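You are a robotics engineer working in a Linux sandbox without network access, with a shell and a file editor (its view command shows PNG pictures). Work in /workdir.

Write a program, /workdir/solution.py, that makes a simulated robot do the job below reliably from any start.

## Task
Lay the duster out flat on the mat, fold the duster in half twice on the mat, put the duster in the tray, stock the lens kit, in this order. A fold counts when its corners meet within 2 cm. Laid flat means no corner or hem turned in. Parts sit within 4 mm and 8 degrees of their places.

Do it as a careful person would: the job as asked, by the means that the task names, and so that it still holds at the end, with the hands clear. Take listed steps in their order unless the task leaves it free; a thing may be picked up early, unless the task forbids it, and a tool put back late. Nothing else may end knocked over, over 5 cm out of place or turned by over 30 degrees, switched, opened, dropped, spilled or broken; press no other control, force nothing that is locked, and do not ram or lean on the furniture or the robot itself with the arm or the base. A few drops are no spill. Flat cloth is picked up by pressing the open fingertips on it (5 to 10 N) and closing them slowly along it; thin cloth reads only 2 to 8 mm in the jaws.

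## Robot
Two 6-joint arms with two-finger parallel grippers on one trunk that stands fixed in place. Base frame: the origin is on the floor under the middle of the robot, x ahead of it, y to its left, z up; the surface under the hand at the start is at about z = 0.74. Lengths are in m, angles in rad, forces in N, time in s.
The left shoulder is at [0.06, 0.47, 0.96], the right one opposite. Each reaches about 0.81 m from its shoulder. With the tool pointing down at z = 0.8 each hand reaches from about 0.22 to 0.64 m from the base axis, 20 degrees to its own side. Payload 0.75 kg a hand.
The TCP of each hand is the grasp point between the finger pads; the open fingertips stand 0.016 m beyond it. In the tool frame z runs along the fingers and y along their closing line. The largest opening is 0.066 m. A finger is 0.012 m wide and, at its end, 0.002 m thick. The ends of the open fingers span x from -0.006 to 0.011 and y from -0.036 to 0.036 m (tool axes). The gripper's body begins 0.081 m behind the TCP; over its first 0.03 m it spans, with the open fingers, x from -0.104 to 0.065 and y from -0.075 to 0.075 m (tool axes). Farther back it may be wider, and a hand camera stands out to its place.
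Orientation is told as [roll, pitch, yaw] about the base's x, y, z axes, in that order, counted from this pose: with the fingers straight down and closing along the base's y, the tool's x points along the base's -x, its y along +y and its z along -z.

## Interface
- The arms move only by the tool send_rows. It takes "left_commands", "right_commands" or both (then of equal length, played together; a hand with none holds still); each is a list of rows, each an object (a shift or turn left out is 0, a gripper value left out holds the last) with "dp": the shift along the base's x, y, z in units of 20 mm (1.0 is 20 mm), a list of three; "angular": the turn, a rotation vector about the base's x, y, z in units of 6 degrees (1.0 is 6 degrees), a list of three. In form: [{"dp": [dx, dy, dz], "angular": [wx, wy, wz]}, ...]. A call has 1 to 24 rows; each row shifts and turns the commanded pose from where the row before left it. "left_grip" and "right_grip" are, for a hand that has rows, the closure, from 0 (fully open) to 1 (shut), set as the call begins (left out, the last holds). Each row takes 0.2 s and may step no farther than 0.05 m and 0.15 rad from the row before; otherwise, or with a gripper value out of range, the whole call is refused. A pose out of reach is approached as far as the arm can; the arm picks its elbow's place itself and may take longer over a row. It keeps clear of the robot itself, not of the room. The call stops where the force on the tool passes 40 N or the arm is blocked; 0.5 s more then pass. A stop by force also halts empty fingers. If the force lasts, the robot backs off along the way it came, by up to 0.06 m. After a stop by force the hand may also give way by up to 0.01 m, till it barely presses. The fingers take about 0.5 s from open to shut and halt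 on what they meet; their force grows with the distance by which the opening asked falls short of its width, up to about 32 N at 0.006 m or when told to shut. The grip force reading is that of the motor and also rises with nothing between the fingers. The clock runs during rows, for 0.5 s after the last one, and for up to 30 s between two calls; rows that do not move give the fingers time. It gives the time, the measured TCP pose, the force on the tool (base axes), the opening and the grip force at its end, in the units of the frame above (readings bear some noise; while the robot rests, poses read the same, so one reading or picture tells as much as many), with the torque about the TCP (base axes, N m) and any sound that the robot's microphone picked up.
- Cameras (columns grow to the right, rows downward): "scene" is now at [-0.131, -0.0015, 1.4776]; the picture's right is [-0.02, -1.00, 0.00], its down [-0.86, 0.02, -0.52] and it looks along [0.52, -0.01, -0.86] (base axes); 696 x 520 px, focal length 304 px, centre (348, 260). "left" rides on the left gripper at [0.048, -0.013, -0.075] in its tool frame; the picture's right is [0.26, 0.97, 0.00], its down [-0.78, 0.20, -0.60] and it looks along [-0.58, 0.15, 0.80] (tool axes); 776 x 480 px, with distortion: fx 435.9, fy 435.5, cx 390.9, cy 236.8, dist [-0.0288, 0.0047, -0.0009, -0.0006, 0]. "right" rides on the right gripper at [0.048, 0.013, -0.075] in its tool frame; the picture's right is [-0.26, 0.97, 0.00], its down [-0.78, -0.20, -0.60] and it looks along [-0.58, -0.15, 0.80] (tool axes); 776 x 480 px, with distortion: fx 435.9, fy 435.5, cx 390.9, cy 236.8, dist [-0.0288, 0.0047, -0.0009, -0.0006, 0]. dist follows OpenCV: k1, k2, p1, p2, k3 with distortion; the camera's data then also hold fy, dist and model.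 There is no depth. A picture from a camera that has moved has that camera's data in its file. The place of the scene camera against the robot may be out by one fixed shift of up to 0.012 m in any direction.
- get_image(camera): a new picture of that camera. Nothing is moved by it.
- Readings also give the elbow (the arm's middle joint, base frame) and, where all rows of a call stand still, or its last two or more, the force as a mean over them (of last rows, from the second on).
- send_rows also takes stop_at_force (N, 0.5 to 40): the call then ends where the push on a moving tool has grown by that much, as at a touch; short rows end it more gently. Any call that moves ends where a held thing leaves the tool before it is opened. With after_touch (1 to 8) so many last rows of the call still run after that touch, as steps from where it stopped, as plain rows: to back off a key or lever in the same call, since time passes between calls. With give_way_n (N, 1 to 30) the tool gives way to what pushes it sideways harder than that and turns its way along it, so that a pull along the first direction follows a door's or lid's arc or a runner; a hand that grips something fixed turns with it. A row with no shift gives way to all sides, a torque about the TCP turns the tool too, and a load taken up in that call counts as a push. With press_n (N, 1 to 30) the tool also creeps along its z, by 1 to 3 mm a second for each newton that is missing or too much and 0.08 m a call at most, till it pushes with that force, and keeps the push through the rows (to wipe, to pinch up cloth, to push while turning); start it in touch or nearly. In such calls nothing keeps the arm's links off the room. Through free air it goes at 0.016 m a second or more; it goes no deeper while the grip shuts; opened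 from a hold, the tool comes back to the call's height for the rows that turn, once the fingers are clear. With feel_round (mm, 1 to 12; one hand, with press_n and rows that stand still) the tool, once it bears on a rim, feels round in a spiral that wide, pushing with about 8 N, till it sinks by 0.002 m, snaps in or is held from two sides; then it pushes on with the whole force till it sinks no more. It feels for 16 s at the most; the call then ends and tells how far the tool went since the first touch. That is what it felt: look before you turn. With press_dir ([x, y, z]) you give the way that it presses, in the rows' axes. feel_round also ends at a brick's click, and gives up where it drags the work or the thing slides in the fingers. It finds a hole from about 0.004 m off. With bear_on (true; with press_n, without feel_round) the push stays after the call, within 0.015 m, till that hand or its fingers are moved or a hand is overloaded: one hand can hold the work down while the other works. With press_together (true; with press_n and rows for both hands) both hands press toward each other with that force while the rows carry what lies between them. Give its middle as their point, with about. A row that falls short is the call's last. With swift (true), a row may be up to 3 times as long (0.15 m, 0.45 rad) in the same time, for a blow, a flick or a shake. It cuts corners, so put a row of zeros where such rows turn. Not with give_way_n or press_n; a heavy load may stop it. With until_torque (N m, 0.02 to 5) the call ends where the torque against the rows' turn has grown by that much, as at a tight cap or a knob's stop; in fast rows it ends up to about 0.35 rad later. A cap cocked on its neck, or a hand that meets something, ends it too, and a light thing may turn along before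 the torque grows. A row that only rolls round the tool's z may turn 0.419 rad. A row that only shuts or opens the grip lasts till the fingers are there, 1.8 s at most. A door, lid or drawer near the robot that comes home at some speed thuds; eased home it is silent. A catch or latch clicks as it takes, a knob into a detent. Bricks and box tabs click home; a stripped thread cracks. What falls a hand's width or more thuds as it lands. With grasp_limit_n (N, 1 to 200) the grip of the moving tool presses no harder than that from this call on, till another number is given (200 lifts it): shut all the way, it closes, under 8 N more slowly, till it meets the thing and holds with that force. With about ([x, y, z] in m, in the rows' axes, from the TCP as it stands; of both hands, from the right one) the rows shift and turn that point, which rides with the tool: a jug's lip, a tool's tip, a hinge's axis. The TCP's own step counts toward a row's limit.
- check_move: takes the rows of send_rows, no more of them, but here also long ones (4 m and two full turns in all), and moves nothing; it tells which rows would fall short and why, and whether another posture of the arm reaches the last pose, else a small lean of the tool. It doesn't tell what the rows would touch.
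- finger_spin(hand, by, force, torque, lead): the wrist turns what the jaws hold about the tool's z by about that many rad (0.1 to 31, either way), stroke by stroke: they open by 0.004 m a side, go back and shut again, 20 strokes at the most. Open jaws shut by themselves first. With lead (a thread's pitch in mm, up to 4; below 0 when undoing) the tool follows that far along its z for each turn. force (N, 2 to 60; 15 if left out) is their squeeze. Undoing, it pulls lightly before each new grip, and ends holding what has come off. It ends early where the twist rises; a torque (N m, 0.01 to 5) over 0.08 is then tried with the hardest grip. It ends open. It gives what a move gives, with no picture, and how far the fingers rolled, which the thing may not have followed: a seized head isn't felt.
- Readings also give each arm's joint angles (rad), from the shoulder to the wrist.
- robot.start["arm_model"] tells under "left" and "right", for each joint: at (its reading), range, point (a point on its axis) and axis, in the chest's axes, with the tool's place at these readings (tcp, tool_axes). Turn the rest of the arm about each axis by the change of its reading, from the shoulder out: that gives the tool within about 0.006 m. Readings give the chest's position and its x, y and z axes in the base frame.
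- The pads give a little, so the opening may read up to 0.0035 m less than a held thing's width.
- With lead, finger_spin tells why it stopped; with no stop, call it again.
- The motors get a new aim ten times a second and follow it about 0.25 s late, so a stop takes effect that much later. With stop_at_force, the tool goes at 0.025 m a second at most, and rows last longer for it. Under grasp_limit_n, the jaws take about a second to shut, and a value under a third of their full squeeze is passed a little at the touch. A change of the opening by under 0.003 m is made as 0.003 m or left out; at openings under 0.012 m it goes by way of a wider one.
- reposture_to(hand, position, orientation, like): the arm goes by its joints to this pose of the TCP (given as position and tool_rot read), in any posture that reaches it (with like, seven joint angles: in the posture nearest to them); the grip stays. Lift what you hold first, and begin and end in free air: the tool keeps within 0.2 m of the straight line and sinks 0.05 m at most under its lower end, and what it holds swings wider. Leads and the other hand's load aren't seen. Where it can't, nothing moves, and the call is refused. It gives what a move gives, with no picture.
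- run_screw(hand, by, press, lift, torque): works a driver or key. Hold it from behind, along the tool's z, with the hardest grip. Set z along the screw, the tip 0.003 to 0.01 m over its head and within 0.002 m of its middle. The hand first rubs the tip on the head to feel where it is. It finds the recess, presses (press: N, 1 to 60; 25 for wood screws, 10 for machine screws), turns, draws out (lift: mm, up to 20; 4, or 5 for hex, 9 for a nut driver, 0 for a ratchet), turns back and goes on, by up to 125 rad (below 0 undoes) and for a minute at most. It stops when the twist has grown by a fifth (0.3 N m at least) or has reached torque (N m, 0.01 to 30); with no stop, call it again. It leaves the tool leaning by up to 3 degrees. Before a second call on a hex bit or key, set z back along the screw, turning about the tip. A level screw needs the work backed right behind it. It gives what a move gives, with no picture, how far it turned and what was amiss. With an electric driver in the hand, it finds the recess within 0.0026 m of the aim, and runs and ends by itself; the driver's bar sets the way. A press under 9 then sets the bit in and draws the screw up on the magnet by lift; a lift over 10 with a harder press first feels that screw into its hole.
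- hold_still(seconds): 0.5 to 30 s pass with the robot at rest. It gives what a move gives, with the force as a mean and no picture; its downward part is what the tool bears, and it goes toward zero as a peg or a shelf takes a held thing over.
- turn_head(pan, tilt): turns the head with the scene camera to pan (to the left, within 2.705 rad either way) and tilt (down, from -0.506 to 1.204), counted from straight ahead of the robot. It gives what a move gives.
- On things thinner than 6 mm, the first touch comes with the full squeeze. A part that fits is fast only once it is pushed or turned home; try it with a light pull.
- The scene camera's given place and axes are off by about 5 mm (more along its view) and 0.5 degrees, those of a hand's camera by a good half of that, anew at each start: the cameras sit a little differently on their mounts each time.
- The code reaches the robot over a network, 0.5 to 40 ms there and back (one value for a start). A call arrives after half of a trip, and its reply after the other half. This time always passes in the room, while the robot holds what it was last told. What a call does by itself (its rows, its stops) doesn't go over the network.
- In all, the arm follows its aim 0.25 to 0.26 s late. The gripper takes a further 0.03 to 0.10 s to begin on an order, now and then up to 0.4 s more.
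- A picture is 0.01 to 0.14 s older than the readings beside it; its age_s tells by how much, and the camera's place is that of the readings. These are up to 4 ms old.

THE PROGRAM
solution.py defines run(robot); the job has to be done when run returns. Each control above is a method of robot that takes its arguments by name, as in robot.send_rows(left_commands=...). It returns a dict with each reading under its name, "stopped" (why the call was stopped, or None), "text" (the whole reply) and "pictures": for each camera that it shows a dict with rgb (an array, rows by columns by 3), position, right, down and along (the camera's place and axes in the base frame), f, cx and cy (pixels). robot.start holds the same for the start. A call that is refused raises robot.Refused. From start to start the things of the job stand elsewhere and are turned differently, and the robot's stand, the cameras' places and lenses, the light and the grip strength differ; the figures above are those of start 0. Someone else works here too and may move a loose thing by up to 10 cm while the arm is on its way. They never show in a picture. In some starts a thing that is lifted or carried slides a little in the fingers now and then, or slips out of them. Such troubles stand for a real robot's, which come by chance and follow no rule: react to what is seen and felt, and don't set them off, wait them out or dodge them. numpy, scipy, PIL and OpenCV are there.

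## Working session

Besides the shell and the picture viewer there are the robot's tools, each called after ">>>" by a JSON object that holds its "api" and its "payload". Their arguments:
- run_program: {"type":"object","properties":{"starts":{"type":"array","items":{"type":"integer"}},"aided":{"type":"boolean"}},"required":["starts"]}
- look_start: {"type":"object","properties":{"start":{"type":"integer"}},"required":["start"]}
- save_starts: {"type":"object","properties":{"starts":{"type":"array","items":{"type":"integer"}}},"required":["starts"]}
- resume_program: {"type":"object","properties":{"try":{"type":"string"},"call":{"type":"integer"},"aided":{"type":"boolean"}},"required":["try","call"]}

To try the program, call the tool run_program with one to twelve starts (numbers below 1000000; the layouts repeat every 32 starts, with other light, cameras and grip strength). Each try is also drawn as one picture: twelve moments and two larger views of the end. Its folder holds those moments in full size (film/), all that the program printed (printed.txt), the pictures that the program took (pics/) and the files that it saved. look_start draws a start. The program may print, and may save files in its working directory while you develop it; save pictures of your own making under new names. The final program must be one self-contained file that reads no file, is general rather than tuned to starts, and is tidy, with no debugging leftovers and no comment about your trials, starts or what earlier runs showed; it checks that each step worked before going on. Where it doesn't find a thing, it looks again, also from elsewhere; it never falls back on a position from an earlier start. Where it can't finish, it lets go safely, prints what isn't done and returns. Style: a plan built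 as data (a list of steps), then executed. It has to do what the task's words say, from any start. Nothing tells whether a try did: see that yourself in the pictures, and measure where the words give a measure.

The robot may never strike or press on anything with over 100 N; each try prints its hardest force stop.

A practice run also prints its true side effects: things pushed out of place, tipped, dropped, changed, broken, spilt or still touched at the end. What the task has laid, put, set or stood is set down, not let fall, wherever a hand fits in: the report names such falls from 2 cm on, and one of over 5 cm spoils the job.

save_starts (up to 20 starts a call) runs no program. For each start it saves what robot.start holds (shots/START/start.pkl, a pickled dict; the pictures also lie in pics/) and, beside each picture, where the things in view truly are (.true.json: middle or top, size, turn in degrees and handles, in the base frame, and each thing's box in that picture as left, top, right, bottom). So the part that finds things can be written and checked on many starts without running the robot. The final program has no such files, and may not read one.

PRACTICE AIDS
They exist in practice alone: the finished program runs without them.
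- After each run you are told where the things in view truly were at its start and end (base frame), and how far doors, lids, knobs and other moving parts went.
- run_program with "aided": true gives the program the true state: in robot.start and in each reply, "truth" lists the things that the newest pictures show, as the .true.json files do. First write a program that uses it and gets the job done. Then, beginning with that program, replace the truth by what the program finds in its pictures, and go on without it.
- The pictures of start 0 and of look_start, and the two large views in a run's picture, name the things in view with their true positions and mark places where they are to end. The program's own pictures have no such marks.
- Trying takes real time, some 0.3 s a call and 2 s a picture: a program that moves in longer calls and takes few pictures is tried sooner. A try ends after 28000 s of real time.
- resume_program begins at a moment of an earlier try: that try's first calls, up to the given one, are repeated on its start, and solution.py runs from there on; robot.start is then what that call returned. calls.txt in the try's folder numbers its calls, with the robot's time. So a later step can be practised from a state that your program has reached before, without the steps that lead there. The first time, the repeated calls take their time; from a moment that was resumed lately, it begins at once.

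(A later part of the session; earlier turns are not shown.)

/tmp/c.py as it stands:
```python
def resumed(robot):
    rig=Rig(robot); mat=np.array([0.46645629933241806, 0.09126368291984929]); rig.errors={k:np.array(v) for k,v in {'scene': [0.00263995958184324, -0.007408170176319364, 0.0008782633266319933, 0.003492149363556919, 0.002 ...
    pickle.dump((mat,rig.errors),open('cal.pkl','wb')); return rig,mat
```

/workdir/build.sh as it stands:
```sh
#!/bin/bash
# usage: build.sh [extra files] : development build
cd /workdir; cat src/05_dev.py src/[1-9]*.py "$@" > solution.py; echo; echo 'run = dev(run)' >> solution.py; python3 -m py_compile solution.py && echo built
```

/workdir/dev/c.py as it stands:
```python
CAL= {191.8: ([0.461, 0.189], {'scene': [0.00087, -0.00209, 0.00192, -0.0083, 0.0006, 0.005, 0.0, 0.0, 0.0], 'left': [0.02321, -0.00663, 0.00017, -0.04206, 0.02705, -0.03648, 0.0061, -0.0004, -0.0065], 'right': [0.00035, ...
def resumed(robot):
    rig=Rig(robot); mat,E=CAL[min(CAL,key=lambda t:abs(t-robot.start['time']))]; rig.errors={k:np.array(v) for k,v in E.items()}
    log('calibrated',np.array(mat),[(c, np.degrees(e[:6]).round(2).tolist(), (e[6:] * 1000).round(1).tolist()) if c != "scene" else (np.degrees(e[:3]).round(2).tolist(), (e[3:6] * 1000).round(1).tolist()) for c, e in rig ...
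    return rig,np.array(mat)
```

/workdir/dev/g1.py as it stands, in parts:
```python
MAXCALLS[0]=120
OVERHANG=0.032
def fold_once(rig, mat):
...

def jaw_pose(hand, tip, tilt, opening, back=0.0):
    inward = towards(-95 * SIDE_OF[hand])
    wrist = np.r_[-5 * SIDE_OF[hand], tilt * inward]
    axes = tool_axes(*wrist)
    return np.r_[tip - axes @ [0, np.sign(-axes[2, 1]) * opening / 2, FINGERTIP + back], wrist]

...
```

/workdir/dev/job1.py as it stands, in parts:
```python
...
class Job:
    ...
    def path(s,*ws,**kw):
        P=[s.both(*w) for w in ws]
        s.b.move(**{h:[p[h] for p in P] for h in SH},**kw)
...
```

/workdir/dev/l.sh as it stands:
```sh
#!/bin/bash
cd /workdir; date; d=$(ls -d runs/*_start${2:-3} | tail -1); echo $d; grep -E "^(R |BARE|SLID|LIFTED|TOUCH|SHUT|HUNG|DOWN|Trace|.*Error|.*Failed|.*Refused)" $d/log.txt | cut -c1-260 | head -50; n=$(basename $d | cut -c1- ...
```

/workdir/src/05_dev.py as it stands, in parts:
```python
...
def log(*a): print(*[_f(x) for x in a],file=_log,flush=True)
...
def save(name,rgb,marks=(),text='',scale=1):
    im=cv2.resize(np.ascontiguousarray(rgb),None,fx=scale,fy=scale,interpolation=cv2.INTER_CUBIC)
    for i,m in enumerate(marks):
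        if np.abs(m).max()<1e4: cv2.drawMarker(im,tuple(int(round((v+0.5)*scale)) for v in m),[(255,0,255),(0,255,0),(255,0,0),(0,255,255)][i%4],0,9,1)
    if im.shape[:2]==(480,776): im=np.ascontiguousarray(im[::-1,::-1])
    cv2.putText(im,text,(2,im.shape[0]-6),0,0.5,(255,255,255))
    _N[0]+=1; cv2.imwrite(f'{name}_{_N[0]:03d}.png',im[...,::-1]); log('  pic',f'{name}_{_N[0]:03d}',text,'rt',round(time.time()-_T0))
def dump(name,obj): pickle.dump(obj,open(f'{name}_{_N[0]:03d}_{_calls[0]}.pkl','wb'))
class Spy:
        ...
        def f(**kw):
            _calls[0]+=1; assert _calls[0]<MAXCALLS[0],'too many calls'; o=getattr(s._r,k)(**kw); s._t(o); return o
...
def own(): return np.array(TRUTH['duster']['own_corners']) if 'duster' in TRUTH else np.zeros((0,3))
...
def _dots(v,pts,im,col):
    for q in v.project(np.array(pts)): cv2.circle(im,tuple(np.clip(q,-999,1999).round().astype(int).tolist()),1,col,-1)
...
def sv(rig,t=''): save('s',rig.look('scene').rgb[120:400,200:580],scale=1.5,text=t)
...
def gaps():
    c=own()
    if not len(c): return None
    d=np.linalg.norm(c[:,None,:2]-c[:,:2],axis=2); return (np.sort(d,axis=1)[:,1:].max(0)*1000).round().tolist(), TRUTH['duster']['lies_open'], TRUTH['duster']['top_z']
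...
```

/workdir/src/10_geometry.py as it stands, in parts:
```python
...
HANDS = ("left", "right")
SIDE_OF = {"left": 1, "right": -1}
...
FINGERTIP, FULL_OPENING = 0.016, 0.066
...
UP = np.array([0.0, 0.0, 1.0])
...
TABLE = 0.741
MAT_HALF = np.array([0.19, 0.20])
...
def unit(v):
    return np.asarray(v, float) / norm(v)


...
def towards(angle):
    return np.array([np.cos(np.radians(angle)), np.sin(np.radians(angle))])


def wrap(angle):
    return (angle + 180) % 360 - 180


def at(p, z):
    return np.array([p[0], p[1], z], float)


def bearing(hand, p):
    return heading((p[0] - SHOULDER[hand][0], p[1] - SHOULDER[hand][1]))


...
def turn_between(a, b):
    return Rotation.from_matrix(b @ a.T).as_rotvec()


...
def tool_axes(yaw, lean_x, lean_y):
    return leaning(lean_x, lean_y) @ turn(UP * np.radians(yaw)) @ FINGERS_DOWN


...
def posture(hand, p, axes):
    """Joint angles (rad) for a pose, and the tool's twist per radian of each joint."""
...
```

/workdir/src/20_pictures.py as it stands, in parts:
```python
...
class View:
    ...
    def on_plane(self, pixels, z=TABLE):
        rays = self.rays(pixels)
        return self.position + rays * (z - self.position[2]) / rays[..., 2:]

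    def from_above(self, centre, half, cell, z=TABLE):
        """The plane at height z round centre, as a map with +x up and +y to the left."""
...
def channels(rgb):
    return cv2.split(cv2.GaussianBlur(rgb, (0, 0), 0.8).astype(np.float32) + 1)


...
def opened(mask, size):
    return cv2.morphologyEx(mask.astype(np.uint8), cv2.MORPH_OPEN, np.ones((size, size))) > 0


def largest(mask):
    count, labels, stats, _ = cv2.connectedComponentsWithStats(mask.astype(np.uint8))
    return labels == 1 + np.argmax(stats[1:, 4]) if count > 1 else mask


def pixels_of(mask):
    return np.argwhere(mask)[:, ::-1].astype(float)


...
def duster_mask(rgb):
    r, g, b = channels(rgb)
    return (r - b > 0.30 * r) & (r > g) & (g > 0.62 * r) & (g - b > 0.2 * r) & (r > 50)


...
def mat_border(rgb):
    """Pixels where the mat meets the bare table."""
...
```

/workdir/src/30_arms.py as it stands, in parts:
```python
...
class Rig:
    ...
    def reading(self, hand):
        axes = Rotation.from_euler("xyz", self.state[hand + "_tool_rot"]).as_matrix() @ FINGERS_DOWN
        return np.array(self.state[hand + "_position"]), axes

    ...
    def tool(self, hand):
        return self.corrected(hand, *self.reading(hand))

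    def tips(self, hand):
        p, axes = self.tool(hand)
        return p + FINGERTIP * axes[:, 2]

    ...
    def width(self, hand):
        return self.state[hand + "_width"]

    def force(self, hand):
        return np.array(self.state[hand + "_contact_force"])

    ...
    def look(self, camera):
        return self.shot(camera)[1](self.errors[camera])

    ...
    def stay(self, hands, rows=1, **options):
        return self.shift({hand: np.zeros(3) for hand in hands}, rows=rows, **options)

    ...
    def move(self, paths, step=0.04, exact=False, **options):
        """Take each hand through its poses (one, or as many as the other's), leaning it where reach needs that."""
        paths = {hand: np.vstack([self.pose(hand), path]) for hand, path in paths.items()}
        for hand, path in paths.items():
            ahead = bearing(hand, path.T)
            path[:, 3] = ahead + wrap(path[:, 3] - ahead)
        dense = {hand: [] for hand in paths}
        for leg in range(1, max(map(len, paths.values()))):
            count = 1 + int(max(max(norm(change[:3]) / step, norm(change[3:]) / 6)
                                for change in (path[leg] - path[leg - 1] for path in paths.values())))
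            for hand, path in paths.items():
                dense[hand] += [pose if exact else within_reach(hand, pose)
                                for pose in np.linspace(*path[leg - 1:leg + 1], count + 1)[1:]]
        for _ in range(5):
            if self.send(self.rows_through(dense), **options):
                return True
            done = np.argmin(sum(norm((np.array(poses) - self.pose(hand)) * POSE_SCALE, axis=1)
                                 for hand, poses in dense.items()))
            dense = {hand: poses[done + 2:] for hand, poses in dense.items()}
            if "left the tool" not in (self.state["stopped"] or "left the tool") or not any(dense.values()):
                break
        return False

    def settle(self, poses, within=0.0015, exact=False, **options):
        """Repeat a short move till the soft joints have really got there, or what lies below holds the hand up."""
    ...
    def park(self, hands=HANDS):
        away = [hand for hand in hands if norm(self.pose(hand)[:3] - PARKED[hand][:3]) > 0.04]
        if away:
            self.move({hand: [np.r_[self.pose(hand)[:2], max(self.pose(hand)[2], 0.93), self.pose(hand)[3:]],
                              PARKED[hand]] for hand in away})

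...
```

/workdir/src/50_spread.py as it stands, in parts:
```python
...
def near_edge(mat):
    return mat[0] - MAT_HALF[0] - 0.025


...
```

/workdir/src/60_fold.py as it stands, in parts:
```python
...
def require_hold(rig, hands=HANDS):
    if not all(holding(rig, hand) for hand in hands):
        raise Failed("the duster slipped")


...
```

```bash
cd /workdir; dev/l.sh c,s; grep -E "^  >" runs/106_start3/log.txt | tail -22 | cut -c1-300
```

```text
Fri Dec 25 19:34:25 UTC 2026
runs/106_start3
TOUCH ['left', [1.4, -1.6], [-0.3, -0.3, -0.2], [-4.0, 2.9, 9.1]] ['right', [-0.7, -0.6], [0.0, 0.3, -0.1], [-3.0, -4.3, 8.5]]
TOUCH ['left', [0.6, -0.2], [-0.0, -0.1, 0.0], [-5.0, 3.5, 8.9]]
SHUT 28 left 0.0015 32.2 [0.442, 0.238, 0.745] -1.7 [[0.585, 0.242, 0.741], [0.309, 0.237, 0.741], [0.303, -0.075, 0.741], [0.582, -0.076, 0.741]]
SHUT 29 right 0.0022 6.3 [0.443, -0.051, 0.748] 1.7 [[0.585, 0.242, 0.741], [0.309, 0.237, 0.741], [0.303, -0.075, 0.741], [0.582, -0.076, 0.741]]
HUNG [[0.538, 0.179, 0.782], [0.529, 0.19, 0.779], [0.222, 0.193, 0.777], [0.225, 0.187, 0.77]] 0.2943 0.2924
R low [0.524, -0.002, 0.766] [0.228, -0.002, 0.767]
R low [0.53, -0.03, 0.751] [0.235, -0.031, 0.754]
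DOWN 38 [[0.539, 0.083, 0.743], [0.529, 0.092, 0.744], [0.219, 0.102, 0.736], [0.223, 0.105, 0.738]] 0.2951 [0.53, -0.032, 0.751] [0.235, -0.033, 0.754]
R free 44 [[0.539, 0.083, 0.742], [0.529, 0.093, 0.743], [0.221, 0.098, 0.736], [0.224, 0.101, 0.737]] [[14.0, 316.0, 318.0], 0.47, 0.767]
R at 0.1 [[-0.001, 0.003, 0.001, 0.297, 0.416, 0.403], [0.001, -0.002, 0.005, -0.453, 1.234, -0.317]] 
R at 0.04 [[-0.005, 0.004, -0.004, 0.267, -0.355, 0.777], [-0.004, -0.004, -0.005, -0.426, -0.422, -0.907]] 
R at 56 [[-0.001, 0.013, 0.009, 0.109, -0.367, 0.543], [-0.0, 0.002, -0.001, -0.047, -0.167, 0.081]] [[-0.4, 1.3, 1.3], [0.2, -0.3, 2.2]]
R at 65 [[0.0, 0.026, 0.023, 0.461, -0.302, 0.541], [0.001, -0.003, 0.015, -0.046, -0.026, 0.117]] [[0.1, 1.2, 2.3], [-1.5, -2.2, 1.1]]
R shut 72 [0.0, 0.0] [[0.539, 0.083, 0.742], [0.529, 0.093, 0.743], [0.221, 0.098, 0.736], [0.224, 0.101, 0.737]] [[0.233, 0.104, 0.767], [0.233, -0.038, 0.759]]
(1920, 1083)
  > 35 211.5 l [0.516, -0.002, 0.78] [-1, 32, -2] F[-2.4, 0.2, 1.5] w0.0015/32.9 r [0.228, -0.007, 0.781] [0, 0, 21] F[4.4, 2.9, -2.4] w0.0022/6.9  
  > 36 213.2 l [0.52, -0.028, 0.763] [-1, 37, -9] F[-4.6, 0.3, 9.0] w0.0015/33.2 r [0.235, -0.036, 0.769] [0, 1, 20] F[4.9, 1.9, -1.0] w0.0022/6.7  
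  > 37 215.1 l [0.52, -0.029, 0.763] [0, 37, -10] F[-2.3, -2.2, 6.7] w0.0015/33.6 r [0.235, -0.039, 0.769] [0, 0, 20] F[5.3, -0.2, -0.9] w0.0022/6.7  
  > 39 216.6 l [0.521, -0.031, 0.765] [0, 38, -10] F[-0.3, -3.2, 3.2] w0.0202/0.2 r [0.237, -0.039, 0.769] [0, 0, 20] F[0.4, -0.5, -0.4] w0.0202/0.0  
  > 40 217.7 l [0.53, -0.037, 0.773] [1, 37, -9] F[-3.5, 5.7, 1.1] w0.0205/0.0 r [0.224, -0.054, 0.776] [1, -1, 19] F[0.8, 2.8, -1.2] w0.0202/0.0  
  > 41 218.9 l [0.53, -0.038, 0.774] [1, 37, -9] F[-2.6, 3.9, 1.3] w0.066/0.1 r [0.224, -0.06, 0.784] [1, -1, 19] F[1.2, 1.9, -3.2] w0.066/0.0  SHORT pproached as far as the arm can: row 1 (row 1: joint 2 at its end (1 is at the shoulder); short by 0.008 m and 0.0 rad) right_position: [0.2261, -0.06
  > 42 220.0 l [0.527, -0.04, 0.838] [0, 36, -8] F[-0.1, -1.2, -1.4] w0.066/0.0 r [0.224, -0.062, 0.856] [1, -1, 19] F[0.0, 0.3, -0.8] w0.066/0.0  
  > 43 224.3 l [0.254, 0.442, 1.085] [-9, 11, -2] F[0.2, -0.1, 1.0] w0.066/0.0 r [0.253, -0.323, 1.059] [30, 8, 7] F[1.6, 1.1, -0.3] w0.066/0.1  
  > 45 227.4 l [0.237, 0.16, 0.831] [-5, -3, -41] F[1.2, 0.2, 1.4] w0.05/0.1 r [0.24, -0.117, 0.835] [5, -2, 42] F[1.3, -0.6, 1.2] w0.05/0.0  
  > 49 228.6 l [0.23, 0.12, 0.781] [-5, -4, -41] F[-0.7, 2.1, 1.5] w0.05/0.0 r [0.231, -0.079, 0.78] [5, -4, 41] F[-1.4, -1.5, 0.6] w0.05/0.1  
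  > 53 229.4 l [0.232, 0.117, 0.78] [-5, -4, -41] F[-1.2, 2.2, 1.9] w0.05/0.0 r [0.233, -0.071, 0.775] [5, -4, 41] F[-0.2, -1.2, 0.9] w0.05/0.0  SHORT ach, approached as far as the arm can: row 1 (row 1: the arm would meet the robot's body; short by 0.005 m and 0.0 rad) right_position: [0.2412, -0.0
  > 54 230.1 l [0.232, 0.117, 0.779] [-5, -4, -41] F[-1.7, 1.6, 2.0] w0.05/0.1 r [0.234, -0.06, 0.771] [5, -4, 42] F[-0.9, -2.3, 1.5] w0.05/0.0  SHORT ach, approached as far as the arm can: row 1 (row 1: the arm would meet the robot's body; short by 0.017 m and 0.017 rad) right_position: [0.2424, -0
  > 55 230.9 l [0.232, 0.116, 0.779] [-5, -4, -41] F[-1.1, 1.9, 0.9] w0.05/0.2 r [0.234, -0.06, 0.77] [5, -4, 42] F[-0.1, -1.6, 2.2] w0.05/0.0  SHORT ach, approached as far as the arm can: row 1 (row 1: the arm would meet the robot's body; short by 0.016 m and 0.017 rad) right_position: [0.2425, -0.
  > 56 231.6 l [0.232, 0.116, 0.78] [-5, -4, -41] F[-0.4, 1.3, 1.3] w0.05/0.0 r [0.234, -0.059, 0.77] [5, -4, 42] F[0.2, -0.3, 2.2] w0.05/0.1  SHORT ach, approached as far as the arm can: row 1 (row 1: the arm would meet the robot's body; short by 0.016 m and 0.017 rad) right_position: [0.2427, -0.0
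  > 60 232.4 l [0.233, 0.116, 0.78] [-5, -4, -41] F[-0.8, 1.7, 1.6] w0.05/0.1 r [0.234, -0.059, 0.77] [5, -4, 42] F[-2.3, -6.6, 9.2] w0.05/0.0  SHORT ach, approached as far as the arm can: row 1 (row 1: the arm would meet the robot's body; short by 0.006 m and 0.0 rad) right_position: [0.2432, -0.05
  > 61 233.5 l [0.232, 0.116, 0.779] [-5, -4, -41] F[-1.1, 0.3, 0.0] w0.05/0.1 r [0.234, -0.057, 0.769] [4, -4, 42] F[-1.0, -4.9, 9.4] w0.0499/0.0 stopped in row 2 (right hand): the force on the tool passed its limit at 40 N (the readings are from SHORT ach, approached as far as the arm can: row 1 (
  > 62 234.3 l [0.232, 0.116, 0.779] [-5, -4, -41] F[-0.9, 0.8, 1.3] w0.05/0.0 r [0.234, -0.056, 0.769] [4, -4, 43] F[-6.1, -16.5, 21.6] w0.0496/0.0  SHORT ach, approached as far as the arm can: row 1 (row 1: the arm would meet the robot's body; short by 0.016 m and 0.0 rad) right_position: [0.2436,
  > 63 235.4 l [0.232, 0.116, 0.778] [-5, -4, -41] F[0.0, 0.1, 0.3] w0.05/0.0 r [0.234, -0.056, 0.77] [4, -4, 42] F[-2.2, -3.3, 2.3] w0.0501/0.1 stopped in row 2 (right hand): the force on the tool passed its limit at 40 N (the readings are from SHORT ach, approached as far as the arm can: row 1 (ro
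  > 64 236.1 l [0.233, 0.116, 0.779] [-5, -4, -41] F[-0.6, 0.8, 2.5] w0.05/0.1 r [0.234, -0.056, 0.769] [4, -3, 42] F[-0.5, -6.8, 7.5] w0.0497/0.1  SHORT ach, approached as far as the arm can: row 1 (row 1: the arm would meet the robot's body; short by 0.015 m and 0.0 rad) right_position: [0.2434, -
  > 65 236.8 l [0.233, 0.116, 0.779] [-5, -4, -41] F[0.1, 1.2, 2.3] w0.05/0.1 r [0.234, -0.05, 0.77] [5, -4, 42] F[-1.5, -2.2, 1.1] w0.05/0.1  SHORT ach, approached as far as the arm can: row 1 (row 1: the arm would meet the robot's body; short by 0.018 m and 0.0 rad) right_position: [0.2425, -0.048
  > 68 237.9 l [0.234, 0.115, 0.779] [-4, -3, -42] F[0.3, 1.7, 1.0] w0.0/18.2 r [0.234, -0.049, 0.771] [5, -4, 42] F[-0.8, -0.4, 0.1] w0.0/26.2  
  > 69 238.6 l [0.234, 0.115, 0.779] [-4, -3, -42] F[0.7, -0.2, 2.1] w0.0/19.1 r [0.234, -0.049, 0.771] [5, -4, 42] F[-0.4, -0.5, 1.2] w0.0/25.9  
```

View /workdir/pics/a.png

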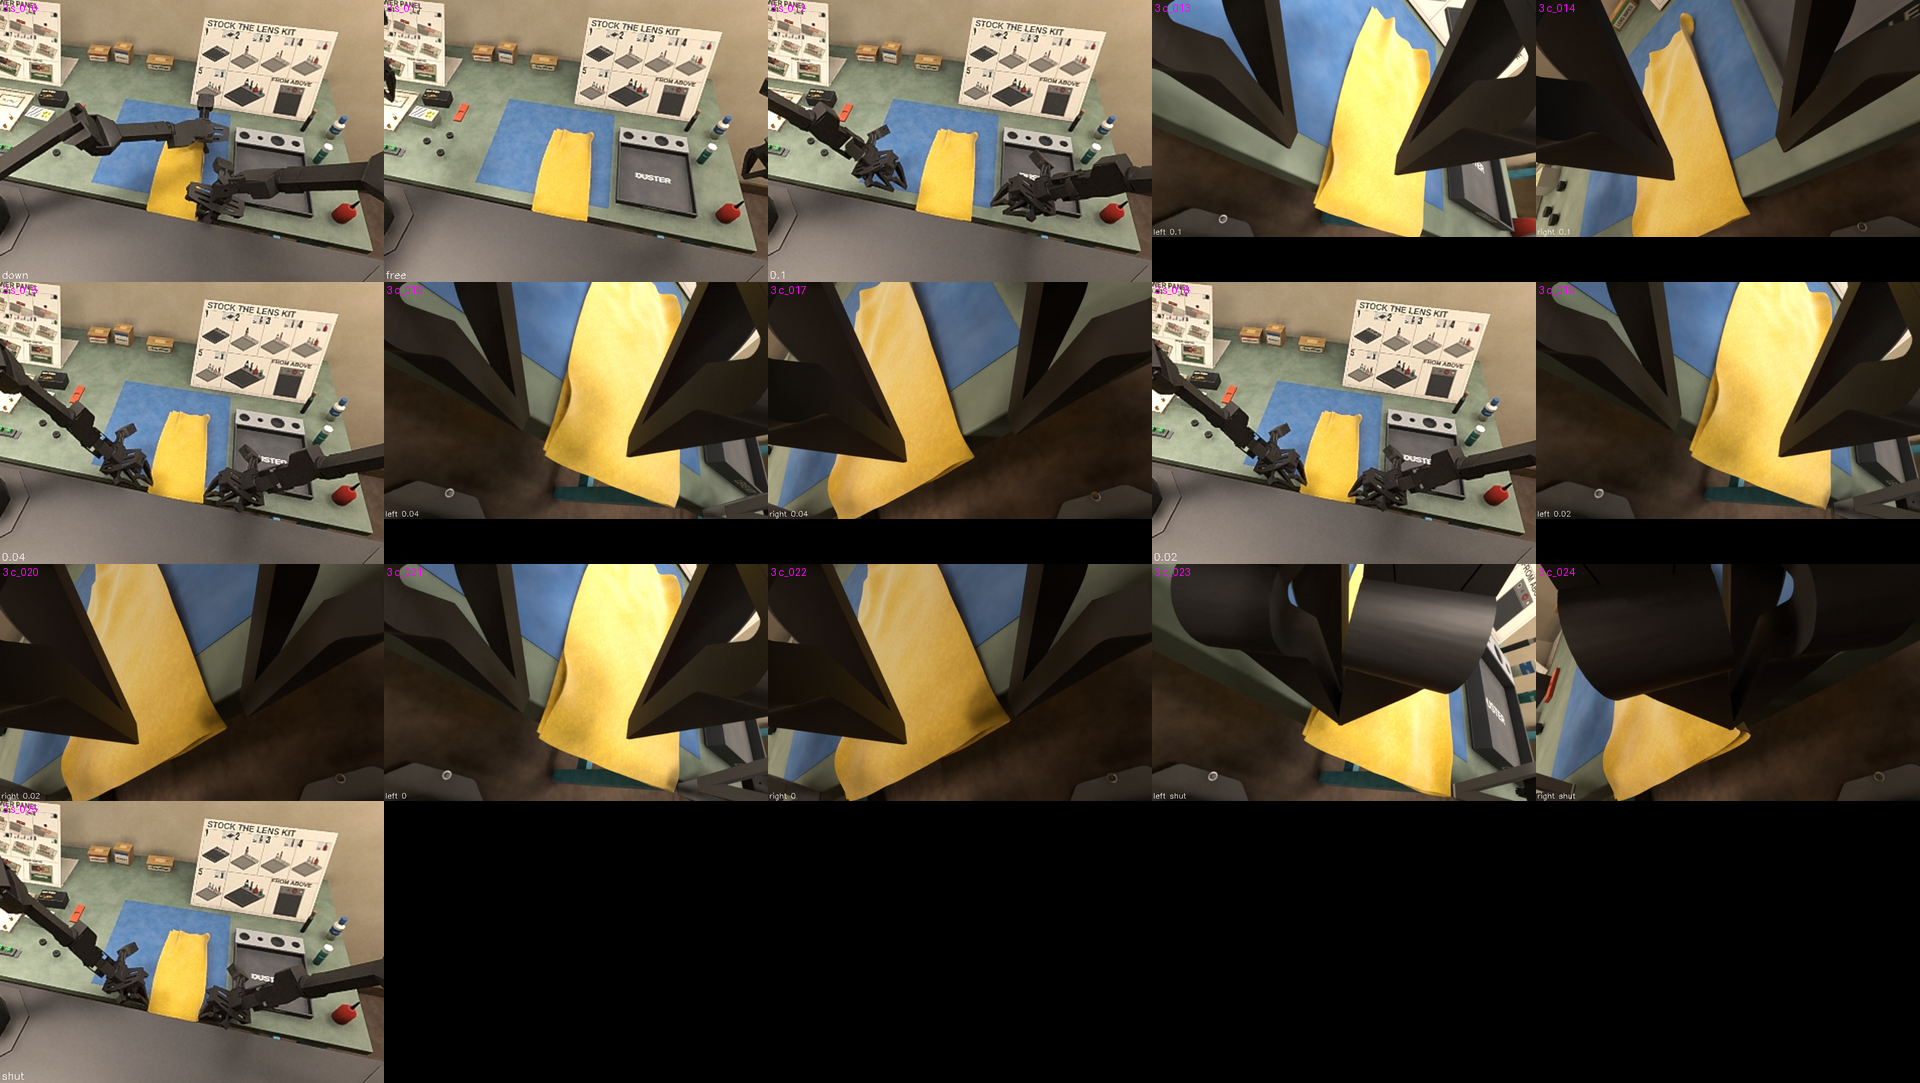

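```bash
cd /workdir; cat > dev/g2.py <<'E'
MAXCALLS[0]=500
def jp(hand, tip, tilt, h, twist, opening=0.05, back=0.0):
    inward = towards(-h * SIDE_OF[hand])
    wrist = np.r_[(90-h+twist) * SIDE_OF[hand], tilt * inward]
    axes = tool_axes(*wrist)
    return np.r_[tip - axes @ [0, np.sign(-axes[2, 1]) * opening / 2, FINGERTIP + back], wrist]
def chk(rig,hand,poses):
    stations = [rig.reading(hand)] + [(p[:3], tool_axes(*p[3:])) for p in poses]
    rows=[{"dp": list((b[0]-a[0]) / 0.02), "angular": list(np.degrees(turn_between(a[1],b[1])) / 6)} for a,b in zip(stations,stations[1:])]
    return rig.robot.check_move(**{hand+'_commands':rows})['text']
def run(robot):
    import re
    rig,mat=resumed(robot); first=True
    for hand,ys in (('left',(0.10,0.18,0.27)),('right',(-0.06,0.02,0.11))):
        rig.park()
        for y in ys:
            p=jp(hand,np.array([0.30,y,0.85]),42,95,0); rig.move({hand:p},exact=True,grip={hand:0.05})
            for tilt,h,tw in [(42,95,0),(42,110,0),(42,125,0),(32,95,0),(32,110,0),(50,110,0),(42,95,-20),(42,95,20),(42,80,0)]:
                xs=np.arange(0.28,0.199,-0.008)
                t=chk(rig,hand,[jp(hand,np.array([x,y,0.727]),tilt,h,tw) for x in xs])
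                m=re.search(r'row (\d+): ([^;]*)',t)
                if first: log('R',t[:700]); first=False
                log('R',hand,y,tilt,h,tw,(round(xs[int(m.group(1))-1],3),m.group(2)[:40]) if m else 'ok')
E
./build.sh /tmp/c.py dev/g2.py
```

```text
built
```

>>> {"api": "resume_program", "payload": {"try": "072_start3", "call": 120, "aided": true}}

```text
start 3: the program ran to its end; ended at 178 s after 61 calls; force stops 0; side effects: none; picture: runs/107_start3/film.png
truly, at the start (base frame, m): duster middle [0.411, 0.043, 0.76], its own corners [[0.383, 0.104, 0.741], [0.418, 0.064, 0.759], [0.461, -0.078, 0.742], [0.361, 0.016, 0.746]], 20% lying open; mat top [0.463, 0.089, 0.741], turned -90.0 degrees; tray top [0.403, -0.236, 0.744], turned -90.0 degrees; lens spray bottle middle [0.622, -0.447, 0.788], turned 27.0 degrees; lens brush middle [0.629, -0.357, 0.79], turned -71.0 degrees; air blower middle [0.317, -0.422, 0.79], turned -60.0 degrees; swab tube middle [0.501, -0.386, 0.78], turned 1.0 degrees; tray middle [0.435, -0.236, 0.752], turned -90.0 degrees
truly, at the end (base frame, m): duster middle [0.441, 0.08, 0.742], its own corners [[0.6, 0.24, 0.741], [0.284, 0.235, 0.741], [0.284, -0.072, 0.741], [0.598, -0.078, 0.741]], 98% lying open; mat top [0.463, 0.089, 0.741], turned -90.0 degrees; tray top [0.403, -0.236, 0.744], turned -90.0 degrees; lens spray bottle middle [0.622, -0.447, 0.788], turned 27.0 degrees; lens brush middle [0.629, -0.357, 0.79], turned -71.0 degrees; air blower middle [0.317, -0.422, 0.79], turned -60.0 degrees; thumb nut middle [0.348, 0.434, 0.747], turned -90.0 degrees; screw terminal middle [0.323, 0.584, 0.756], turned -90.0 degrees; thumb nut middle [0.383, 0.499, 0.747], turned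 -90.0 degrees; screw terminal middle [0.323, 0.616, 0.756], turned -90.0 degrees; thumb nut middle [0.423, 0.434, 0.747], turned -90.0 degrees; supply module middle [0.473, 0.544, 0.761], turned -95.0 degrees; tray middle [0.435, -0.236, 0.752], turned -90.0 degrees; clamp bar middle [0.538, 0.439, 0.744], turned 0.0 degrees; backup battery middle [0.573, 0.544, 0.761], turned -86.0 degrees
```

```bash
cd /workdir; grep -v "^  >" runs/107_start3/log.txt | cut -c1-700
```

```text
R left hand would fall short: row 7, 8, 9, 10, 11 (row 7: the arm would meet the robot's body; short by 0.005 m and 0.0 rad; no clear posture reaches the last pose from here; it does with the tool turned by [-0.349, 0.297, -0.262] rad about the base axes)
R left 0.1 42 95 0 [0.232, "the arm would meet the robot's body"]
R left 0.1 42 110 0 [0.216, "the arm would meet the robot's body"]
R left 0.1 42 125 0 [0.2, "the arm would meet the robot's body"]
R left 0.1 32 95 0 [0.232, "the arm would meet the robot's body"]
R left 0.1 32 110 0 [0.224, "the arm would meet the robot's body"]
R left 0.1 50 110 0 [0.208, "the arm would meet the robot's body"]
R left 0.1 42 95 -20 [0.232, "the arm would meet the robot's body"]
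R left 0.1 42 95 20 [0.208, "the arm would meet the robot's body"]
R left 0.1 42 80 0 [0.24, "the arm would meet the robot's body"]
R left 0.18 42 95 0 [0.232, "the arm would meet the robot's body"]
R left 0.18 42 110 0 [0.216, "the arm would meet the robot's body"]
R left 0.18 42 125 0 [0.2, "the arm would meet the robot's body"]
R left 0.18 32 95 0 [0.232, "the arm would meet the robot's body"]
R left 0.18 32 110 0 [0.224, "the arm would meet the robot's body"]
R left 0.18 50 110 0 [0.216, "the arm would meet the robot's body"]
R left 0.18 42 95 -20 [0.24, "the arm would meet the robot's body"]
R left 0.18 42 95 20 [0.208, "the arm would meet the robot's body"]
R left 0.18 42 80 0 [0.24, "the arm would meet the robot's body"]
R left 0.27 42 95 0 [0.232, "the arm would meet the robot's body"]
R left 0.27 42 110 0 [0.216, "the arm would meet the robot's body"]
R left 0.27 42 125 0 [0.2, "the arm would meet the robot's body"]
R left 0.27 32 95 0 [0.232, "the arm would meet the robot's body"]
R left 0.27 32 110 0 [0.224, "the arm would meet the robot's body"]
R left 0.27 50 110 0 [0.216, "the arm would meet the robot's body"]
R left 0.27 42 95 -20 [0.24, "the arm would meet the robot's body"]
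R left 0.27 42 95 20 [0.216, "the arm would meet the robot's body"]
R left 0.27 42 80 0 [0.24, "the arm would meet the robot's body"]
R right -0.06 42 95 0 [0.232, "the arm would meet the robot's body"]
R right -0.06 42 110 0 [0.216, "the arm would meet the robot's body"]
R right -0.06 42 125 0 [0.2, "the arm would meet the robot's body"]
R right -0.06 32 95 0 [0.232, "the arm would meet the robot's body"]
R right -0.06 32 110 0 [0.224, "the arm would meet the robot's body"]
R right -0.06 50 110 0 [0.216, "the arm would meet the robot's body"]
R right -0.06 42 95 -20 [0.24, "the arm would meet the robot's body"]
R right -0.06 42 95 20 [0.208, "the arm would meet the robot's body"]
R right -0.06 42 80 0 [0.24, "the arm would meet the robot's body"]
R right 0.02 42 95 0 [0.232, "the arm would meet the robot's body"]
R right 0.02 42 110 0 [0.216, "the arm would meet the robot's body"]
R right 0.02 42 125 0 [0.2, "the arm would meet the robot's body"]
R right 0.02 32 95 0 [0.232, "the arm would meet the robot's body"]
R right 0.02 32 110 0 [0.216, "the arm would meet the robot's body"]
R right 0.02 50 110 0 [0.208, "the arm would meet the robot's body"]
R right 0.02 42 95 -20 [0.232, "the arm would meet the robot's body"]
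R right 0.02 42 95 20 [0.208, "the arm would meet the robot's body"]
R right 0.02 42 80 0 [0.24, "the arm would meet the robot's body"]
R right 0.11 42 95 0 [0.232, "the arm would meet the robot's body"]
R right 0.11 42 110 0 [0.216, "the arm would meet the robot's body"]
R right 0.11 42 125 0 [0.2, "the arm would meet the robot's body"]
R right 0.11 32 95 0 [0.224, "the arm would meet the robot's body"]
R right 0.11 32 110 0 [0.216, "the arm would meet the robot's body"]
R right 0.11 50 110 0 [0.216, "the arm would meet the robot's body"]
R right 0.11 42 95 -20 [0.24, "the arm would meet the robot's body"]
R right 0.11 42 95 20 [0.2, "the arm would meet the robot's body"]
R right 0.11 42 80 0 [0.24, "the arm would meet the robot's body"]
```

```bash
cd /workdir; python3 - <<'E'
s=open('dev/g1.py').read()
a=s.index('def jaw_pose')
s=s[:a].replace("OVERHANG=0.032","OVERHANG=0.036").replace("MAXCALLS[0]=120","MAXCALLS[0]=130")
s+='''
def slanted(hand, roll, tilt, ahead):
    return np.r_[roll * SIDE_OF[hand], tilt * towards(-ahead * SIDE_OF[hand])]

def jaw_pose(hand, tip, back=0.0, opening=0.05):
    wrist = slanted(hand, 0, 42, 110)
    axes = tool_axes(*wrist)
    return np.r_[tip - axes @ [0, SIDE_OF[hand] * opening / 2, FINGERTIP + back], wrist]

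def overhang_seen(rig, mat, hand):
    view = rig.look(hand)
    border = view.on_plane(mat_border(view.rgb))
    near = border[(np.abs(border[:, 0] - mat[0] + MAT_HALF[0]) < 0.02) & (np.abs(border[:, 1] - mat[1]) < MAT_HALF[1] - 0.02)]
    edge = np.median(near[:, 0]) - 0.025 if len(near) > 5 else near_edge(mat)
    chart = view.from_above([edge, rig.tips(hand)[1] - 0.03 * SIDE_OF[hand]], 0.06, 0.0005, TABLE - 0.005)
    r, g, b = channels(chart.rgb)
    places = chart.places(pixels_of(largest(opened(duster_mask(chart.rgb) & (g - b > 0.3 * r), 5))))
    corner = places[np.argsort(places @ [-1, SIDE_OF[hand]])[-6:]].mean(0)
    im=view.rgb.copy(); _dots(view,[at(corner,TABLE-0.005)],im,(255,0,255)); _dots(view,own(),im,(255,0,0)); _dots(view,[[edge,y,TABLE] for y in np.arange(-0.1,0.4,0.01)],im,(0,255,0)); save('c',im,text=hand)
    log('R seen',hand,len(near),edge,corner,own()[:,:][np.argsort(own()[:,0])[:2]]); dump('edge',(view.rgb,view.position,view.axes,view.lens,view.distortion,hand,own()))
    return edge, corner

def run(robot):
    rig,mat=resumed(robot)
    fold_once(rig,mat)
    c=own(); far=c[np.argsort(c[:,0])[2:]].mean(0); c=c[np.argsort(c[:,0])[:2]]
    corner={'left':c[:,1].max(),'right':c[:,1].mean()-0.158}
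    tip={h:np.array([near_edge(mat)-0.018,corner[h],TABLE-0.014]) for h in HANDS}
    rig.move({h:[jaw_pose(h,tip[h],0.16),jaw_pose(h,tip[h],0.05)] for h in HANDS},exact=True,grip=dict.fromkeys(HANDS,0.05))
    seen={h:overhang_seen(rig,mat,h) for h in HANDS}
    tip={h:np.array([seen[h][0]-0.019,seen[h][1][1],TABLE-0.016]) for h in HANDS}
    rig.settle({h:jaw_pose(h,tip[h],0.028) for h in HANDS},0.002,exact=True)
    log('R CALL',_calls[0])
    for h in HANDS: overhang_seen(rig,mat,h)
    poses={h:jaw_pose(h,tip[h]) for h in HANDS}
    for _ in range(2):
        ok=rig.move(poses,step=0.006,exact=True,stop_at_force=10)
        log('R at',_calls[0],ok,[rig.pose(h)-poses[h] for h in HANDS],[rig.force(h) for h in HANDS])
    for h in HANDS: save('c',rig.look(h).rgb,text=f'{h} 0')
    rig.stay(HANDS,grip=dict.fromkeys(HANDS,0),grasp_limit_n=30)
    rig.stay(HANDS,grip=dict.fromkeys(HANDS,0),grasp_limit_n=200)
    for h in HANDS: save('c',rig.look(h).rgb,text=f'{h} shut')
    log('R shut',_calls[0],[rig.width(h) for h in HANDS],own(),[rig.tips(h) for h in HANDS])
    require_hold(rig)
    start={h:rig.tips(h) for h in HANDS}
    shift=np.array([far[0]-0.013-start['left'][0],far[1]-c[:,1].mean(),0])
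    course=[(0.1,0.05,25,45,105),(0.3,0.1,60,50,97),(0.5,0.125,90,50,90),(0.7,0.09,115,48,88),(0.87,0.045,140,44,86),(1,0.014,150,42,85)]
    def pose(h,s,z,*w):
        wrist=slanted(h,*w); return np.r_[at(start[h]+s*shift,TABLE+z)-FINGERTIP*tool_axes(*wrist)[:,2],wrist]
    for h in HANDS: log('R ik',[posture(h,pose(h,*st)[:3],tool_axes(*pose(h,*st)[3:]))[0][2:].round(1) for st in course])
    for part in (course[:3],course[3:5],course[5:]):
        ps={h:[pose(h,*st) for st in part] for h in HANDS}
        ok=rig.move(ps,step=0.02,exact=True)
        for h in HANDS: save('c',rig.look(h).rgb,text=f'{h} {part[-1]}')
        sv(rig); log('R carry',_calls[0],ok,[rig.pose(h)-ps[h][-1] for h in HANDS],[rig.width(h) for h in HANDS],own())
    rig.move({h:ps[h][-1] for h in HANDS},exact=True)
    rig.stay(HANDS,grip=dict.fromkeys(HANDS,0.012))
    rig.shift({h:-0.05*rig.tool(h)[1][:,2] for h in HANDS},step=0.008)
    rig.shift({h:0.06*UP for h in HANDS})
    sv(rig); log('R end',own(),gaps())
    for h in HANDS: save('c',rig.look(h).rgb,text=f'{h} end')
'''
open('dev/g1.py','w').write(s)
s=open('src/30_arms.py').read()
s=s.replace('''            ahead = bearing(hand, path.T)
            path[:, 3] = ahead + wrap(path[:, 3] - ahead)
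''','''            ahead = np.full(len(path), path[1, 3]) if exact else bearing(hand, path.T)
            path[:, 3] = ahead + wrap(path[:, 3] - ahead)
''')
open('src/30_arms.py','w').write(s)
E
./build.sh /tmp/c.py dev/g1.py
```

```text
built
```

>>> {"api": "resume_program", "payload": {"try": "072_start3", "call": 120, "aided": true}}

```text
start 3: the program ran to its end; ended at 231 s after 61 calls; force stops 0; side effects: none; picture: runs/108_start3/film.png
truly, at the start (base frame, m): duster middle [0.411, 0.043, 0.76], its own corners [[0.383, 0.104, 0.741], [0.418, 0.064, 0.759], [0.461, -0.078, 0.742], [0.361, 0.016, 0.746]], 20% lying open; mat top [0.463, 0.089, 0.741], turned -90.0 degrees; tray top [0.403, -0.236, 0.744], turned -90.0 degrees; lens spray bottle middle [0.622, -0.447, 0.788], turned 27.0 degrees; lens brush middle [0.629, -0.357, 0.79], turned -71.0 degrees; air blower middle [0.317, -0.422, 0.79], turned -60.0 degrees; swab tube middle [0.501, -0.386, 0.78], turned 1.0 degrees; tray middle [0.435, -0.236, 0.752], turned -90.0 degrees
truly, at the end (base frame, m): duster middle [0.367, 0.035, 0.741], its own corners [[0.528, 0.106, 0.744], [0.519, 0.111, 0.743], [0.217, 0.104, 0.723], [0.217, 0.104, 0.722]], 49% lying open; mat top [0.463, 0.089, 0.741], turned -90.0 degrees; lens spray bottle middle [0.622, -0.447, 0.788], turned 27.0 degrees; lens brush middle [0.629, -0.357, 0.79], turned -71.0 degrees; air blower middle [0.317, -0.422, 0.79], turned -60.0 degrees; swab tube middle [0.501, -0.386, 0.78], turned 1.0 degrees; tray middle [0.435, -0.236, 0.752], turned -90.0 degrees; thumb nut middle [0.348, 0.434, 0.747], turned -90.0 degrees; thumb nut middle [0.423, 0.434, 0.747], turned -90.0 degrees; thumb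 nut middle [0.383, 0.499, 0.747], turned -90.0 degrees; clamp bar middle [0.538, 0.439, 0.744], turned 0.0 degrees
EXC
```

```bash
cd /workdir; dev/l.sh c,s >/dev/null; grep -E "^(R |DOWN|Trace|.*Error|.*Failed)|SHORT|stopped" runs/108_start3/log.txt | cut -c1-400
```

```text
R low [0.525, 0.001, 0.766] [0.226, -0.001, 0.768]
R low [0.528, -0.03, 0.751] [0.23, -0.031, 0.753]
DOWN 38 [[0.528, 0.106, 0.744], [0.519, 0.111, 0.743], [0.214, 0.104, 0.725], [0.215, 0.104, 0.724]] 0.2976 [0.527, -0.03, 0.751] [0.229, -0.033, 0.753]
  > 40 214.0 l [0.524, -0.035, 0.77] [1, 35, -8] F[-4.6, 5.5, 1.5] w0.0204/0.0 r [0.223, -0.055, 0.776] [1, -1, 20] F[0.2, 0.9, -1.3] w0.02/0.0  SHORT pproached as far as the arm can: row 3 (row 3: joint 2 at its end (1 is at the shoulder); short by 0.009 m and 0.0 rad) right_position: [0.2248, -0.0596, 0.7729
  > 41 215.4 l [0.525, -0.036, 0.775] [1, 36, -8] F[-3.3, 5.9, 1.6] w0.066/0.1 r [0.223, -0.064, 0.793] [1, -1, 19] F[1.5, 3.0, -0.6] w0.0659/0.0  SHORT pproached as far as the arm can: row 2 (row 2: joint 2 at its end (1 is at the shoulder); short by 0.01 m and 0.0 rad) right_position: [0.2253, -0.0679, 0.7899]
R free 44 [[0.528, 0.106, 0.744], [0.519, 0.111, 0.743], [0.217, 0.104, 0.723], [0.217, 0.104, 0.722]] [[10.0, 311.0, 311.0], 0.49, 0.756]
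R seen left 140 0.2484 [0.218, 0.115] [[0.217, 0.104, 0.722], [0.217, 0.104, 0.723]]
R seen right 75 0.2521 [0.22, -0.053] [[0.217, 0.104, 0.722], [0.217, 0.104, 0.723]]
R CALL 51
R seen left 157 0.2481 [0.217, 0.115] [[0.217, 0.104, 0.722], [0.217, 0.104, 0.723]]
R seen right 53 0.2524 [0.22, -0.053] [[0.217, 0.104, 0.722], [0.217, 0.104, 0.723]]
  > 54 228.3 l [0.237, 0.12, 0.768] [-1, -15, -39] F[0.1, -1.1, -2.0] w0.05/0.0 r [0.246, -0.059, 0.773] [0, -14, 40] F[-1.3, -1.6, 2.8] w0.05/0.4 stopped in row 3 (right hand): the force on the tool changed by as much as was asked; the commanded  
R at 54 False [[0.002, 0.014, 0.016, -0.605, -0.375, 0.345], [0.007, -0.015, 0.021, -0.137, -0.043, 0.377]] [[0.1, -1.1, -2.0], [-1.3, -1.6, 2.8]]
  > 55 229.5 l [0.236, 0.119, 0.767] [0, -15, -39] F[-0.8, -0.5, -1.5] w0.05/0.1 r [0.246, -0.058, 0.773] [-1, -14, 40] F[1.1, -1.6, 2.7] w0.0497/0.0 stopped in row 3 (right hand): the force on the tool changed by as much as was asked; the commanded  
R at 55 False [[0.001, 0.013, 0.014, -0.485, -0.29, 0.321], [0.008, -0.015, 0.021, -0.682, -0.074, 0.365]] [[-0.8, -0.5, -1.5], [1.1, -1.6, 2.7]]
R shut 61 [0.0, 0.0] [[0.528, 0.106, 0.744], [0.519, 0.111, 0.743], [0.217, 0.104, 0.723], [0.217, 0.104, 0.722]] [[0.232, 0.109, 0.755], [0.243, -0.049, 0.76]]
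Traceback (most recent call last):
<run_path>.Failed: the duster slipped
```

View /workdir/pics/a.png

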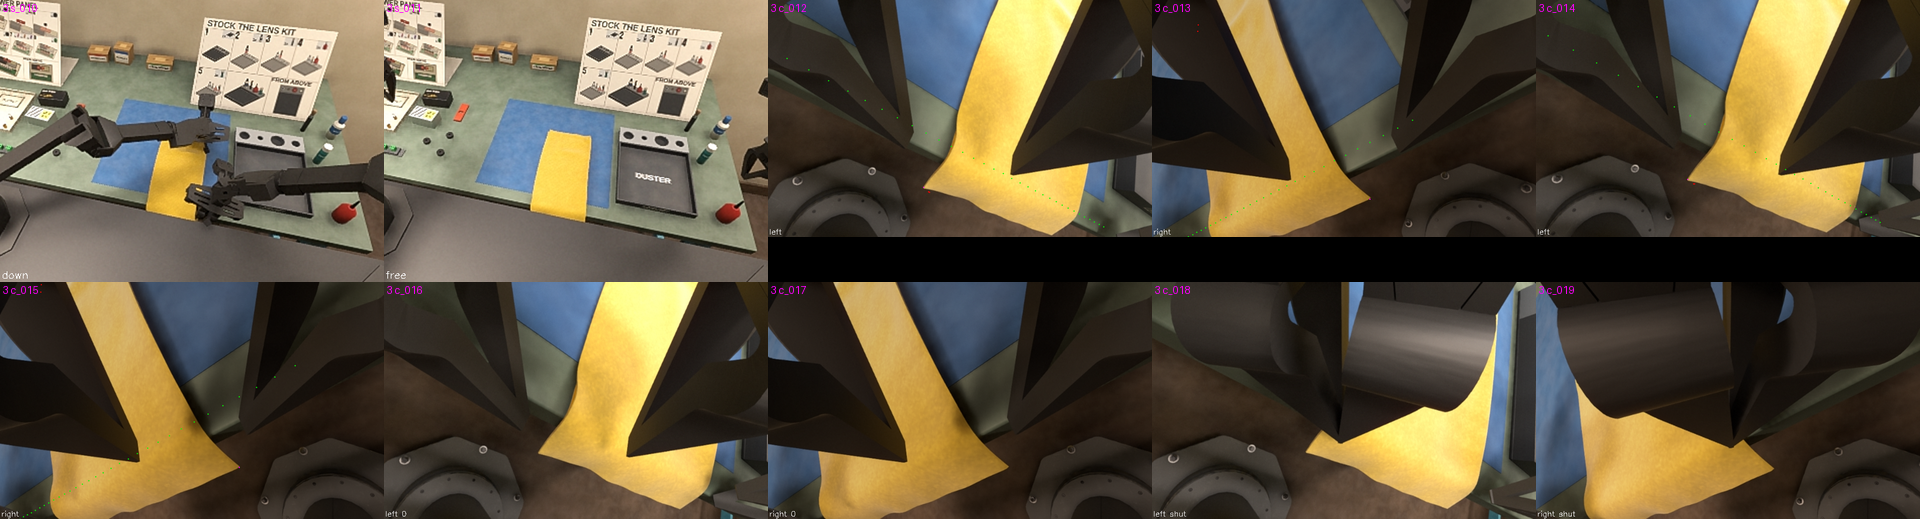

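```bash
cd /workdir; ls runs/108_start3 | head -30; tail -12 runs/108_start3/calls.txt | cut -c1-300; grep -n "RACK_TOP\|RIM\|TRAY" src/75_kitsight.py | head; cat > dev/g3.py <<'E'
def run(robot):
    rig,mat=resumed(robot)
    for i in range(3):
        rig.shift({'right':np.array([0,0,-0.006])})
        p,ax=rig.tool('right'); f=rig.force('right'); t=np.array(rig.state['right_wrist_torque'])
        log('R',p,rig.reading('right')[0],f,t,'lever',np.cross(f,t)/(f@f),'tool',np.cross(f,t)/(f@f)@ax,unit(f)@ax)
    save('s',rig.look('scene').rgb[260:400,340:540],scale=4)
    save('c',rig.look('left').rgb); save('c',rig.look('right').rgb)
    rig.shift({'left':np.array([0,0.03,0.03])})
    rig.move({'left':np.r_[0.33,0.08,0.80,-110,70*towards(-110)]},exact=True); save('c',rig.look('left').rgb)
E
./build.sh /tmp/c.py dev/g3.py
```

```text
c_012.png
c_013.png
c_014.png
c_015.png
c_016.png
c_017.png
c_018.png
c_019.png
cal.pkl
calls.txt
edge_012_46.pkl
edge_013_47.pkl
edge_014_52.pkl
edge_015_53.pkl
film
film.png
h_006.png
h_007.png
h_008.png
h_009.png
log.txt
p_002.png
p_003.png
p_004.png
p_005.png
pics
printed.txt
s_010.png
s_011.png
solution.py
170 226.3 s send_rows
171 227.1 s send_rows
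172 227.1 s get_image
173 227.1 s get_image
174 228.3 s send_rows
175 229.5 s send_rows
176 229.5 s get_image
177 229.5 s get_image
178 230.6 s send_rows
179 231.3 s send_rows
180 231.3 s get_image
181 231.4 s get_image
52:RACK_TOP, HOLE_FLOOR, HOLE_EDGE = 0.764, 0.744, 0.0023
154:    places = grid_round([mat[0] + 0.08, mat[1] - 0.34, RACK_TOP, 0], [0.13, 0.13, 0, 15], [0.006, 0.006, 1, 5])

built
```

>>> {"api": "resume_program", "payload": {"try": "108_start3", "call": 175, "aided": true}}

```text
start 3: the program ran to its end; ended at 238 s after 9 calls; force stops 1, the hardest at 44 N; side effects: none; picture: runs/109_start3/film.png
truly, at the start (base frame, m): duster middle [0.411, 0.043, 0.76], its own corners [[0.383, 0.104, 0.741], [0.418, 0.064, 0.759], [0.461, -0.078, 0.742], [0.361, 0.016, 0.746]], 20% lying open; mat top [0.463, 0.089, 0.741], turned -90.0 degrees; tray top [0.403, -0.236, 0.744], turned -90.0 degrees; lens spray bottle middle [0.622, -0.447, 0.788], turned 27.0 degrees; lens brush middle [0.629, -0.357, 0.79], turned -71.0 degrees; air blower middle [0.317, -0.422, 0.79], turned -60.0 degrees; swab tube middle [0.501, -0.386, 0.78], turned 1.0 degrees; tray middle [0.435, -0.236, 0.752], turned -90.0 degrees
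truly, at the end (base frame, m): duster middle [0.367, 0.035, 0.741], its own corners [[0.528, 0.106, 0.744], [0.519, 0.111, 0.743], [0.217, 0.104, 0.723], [0.217, 0.104, 0.722]], 49% lying open; mat top [0.463, 0.089, 0.741], turned -90.0 degrees; lens spray bottle middle [0.622, -0.447, 0.788], turned 27.0 degrees; lens brush middle [0.629, -0.357, 0.79], turned -71.0 degrees; air blower middle [0.317, -0.422, 0.79], turned -60.0 degrees; swab tube middle [0.501, -0.386, 0.78], turned 1.0 degrees; tray middle [0.435, -0.236, 0.752], turned -90.0 degrees; thumb nut middle [0.348, 0.434, 0.747], turned -90.0 degrees; thumb nut middle [0.423, 0.434, 0.747], turned -90.0 degrees; clamp bar middle [0.538, 0.439, 0.744], turned 0.0 degrees; thumb nut middle [0.383, 0.499, 0.747], turned -90.0 degrees
```

```bash
cd /workdir; cat runs/109_start3/log.txt | cut -c1-300; python3 dev/m.py 109_3 2 776 c,s
```

```text
  > 1 230.4 r [0.246, -0.058, 0.773] [0, -14, 40] F[-0.5, -4.0, 9.1] w0.0495/0.1  
R [0.246, -0.058, 0.773] [0.253, -0.057, 0.776] [-0.5, -4.0, 9.1] [-0.2, 0.06, 0.02] lever [-0.006, -0.018, -0.008] tool [0.006, -0.02, -0.004] [0.293, 0.269, -0.918]
  > 2 231.1 r [0.246, -0.058, 0.773] [0, -15, 40] F[-4.2, -14.0, 21.8] w0.0495/0.0  
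R [0.246, -0.058, 0.773] [0.253, -0.057, 0.776] [-4.2, -14.0, 21.8] [-0.75, 0.15, -0.01] lever [-0.005, -0.024, -0.016] tool [0.003, -0.029, -0.002] [0.393, 0.107, -0.913]
  > 3 232.0 r [0.246, -0.059, 0.773] [0, -15, 41] F[-0.8, -3.9, 6.6] w0.0499/0.1 stopped in row 1 (right hand): the force on the tool passed its limit at 44 N (the readings are from 
R [0.246, -0.059, 0.773] [0.253, -0.057, 0.777] [-0.8, -3.9, 6.6] [-0.26, 0.03, -0.02] lever [-0.002, -0.029, -0.017] tool [0.0, -0.034, -0.006] [0.349, 0.159, -0.923]
  pic s_001  rt 103
  pic c_002  rt 104
  pic c_003  rt 105
  > 7 233.2 l [0.235, 0.146, 0.794] [-1, -15, -39] F[0.8, -1.5, -2.5] w0.05/0.0  
  > 8 237.8 l [0.325, 0.08, 0.803] [-110, -26, -65] F[-0.8, 1.1, 1.5] w0.05/0.1  
  pic c_004  rt 112
(1552, 1023)
```

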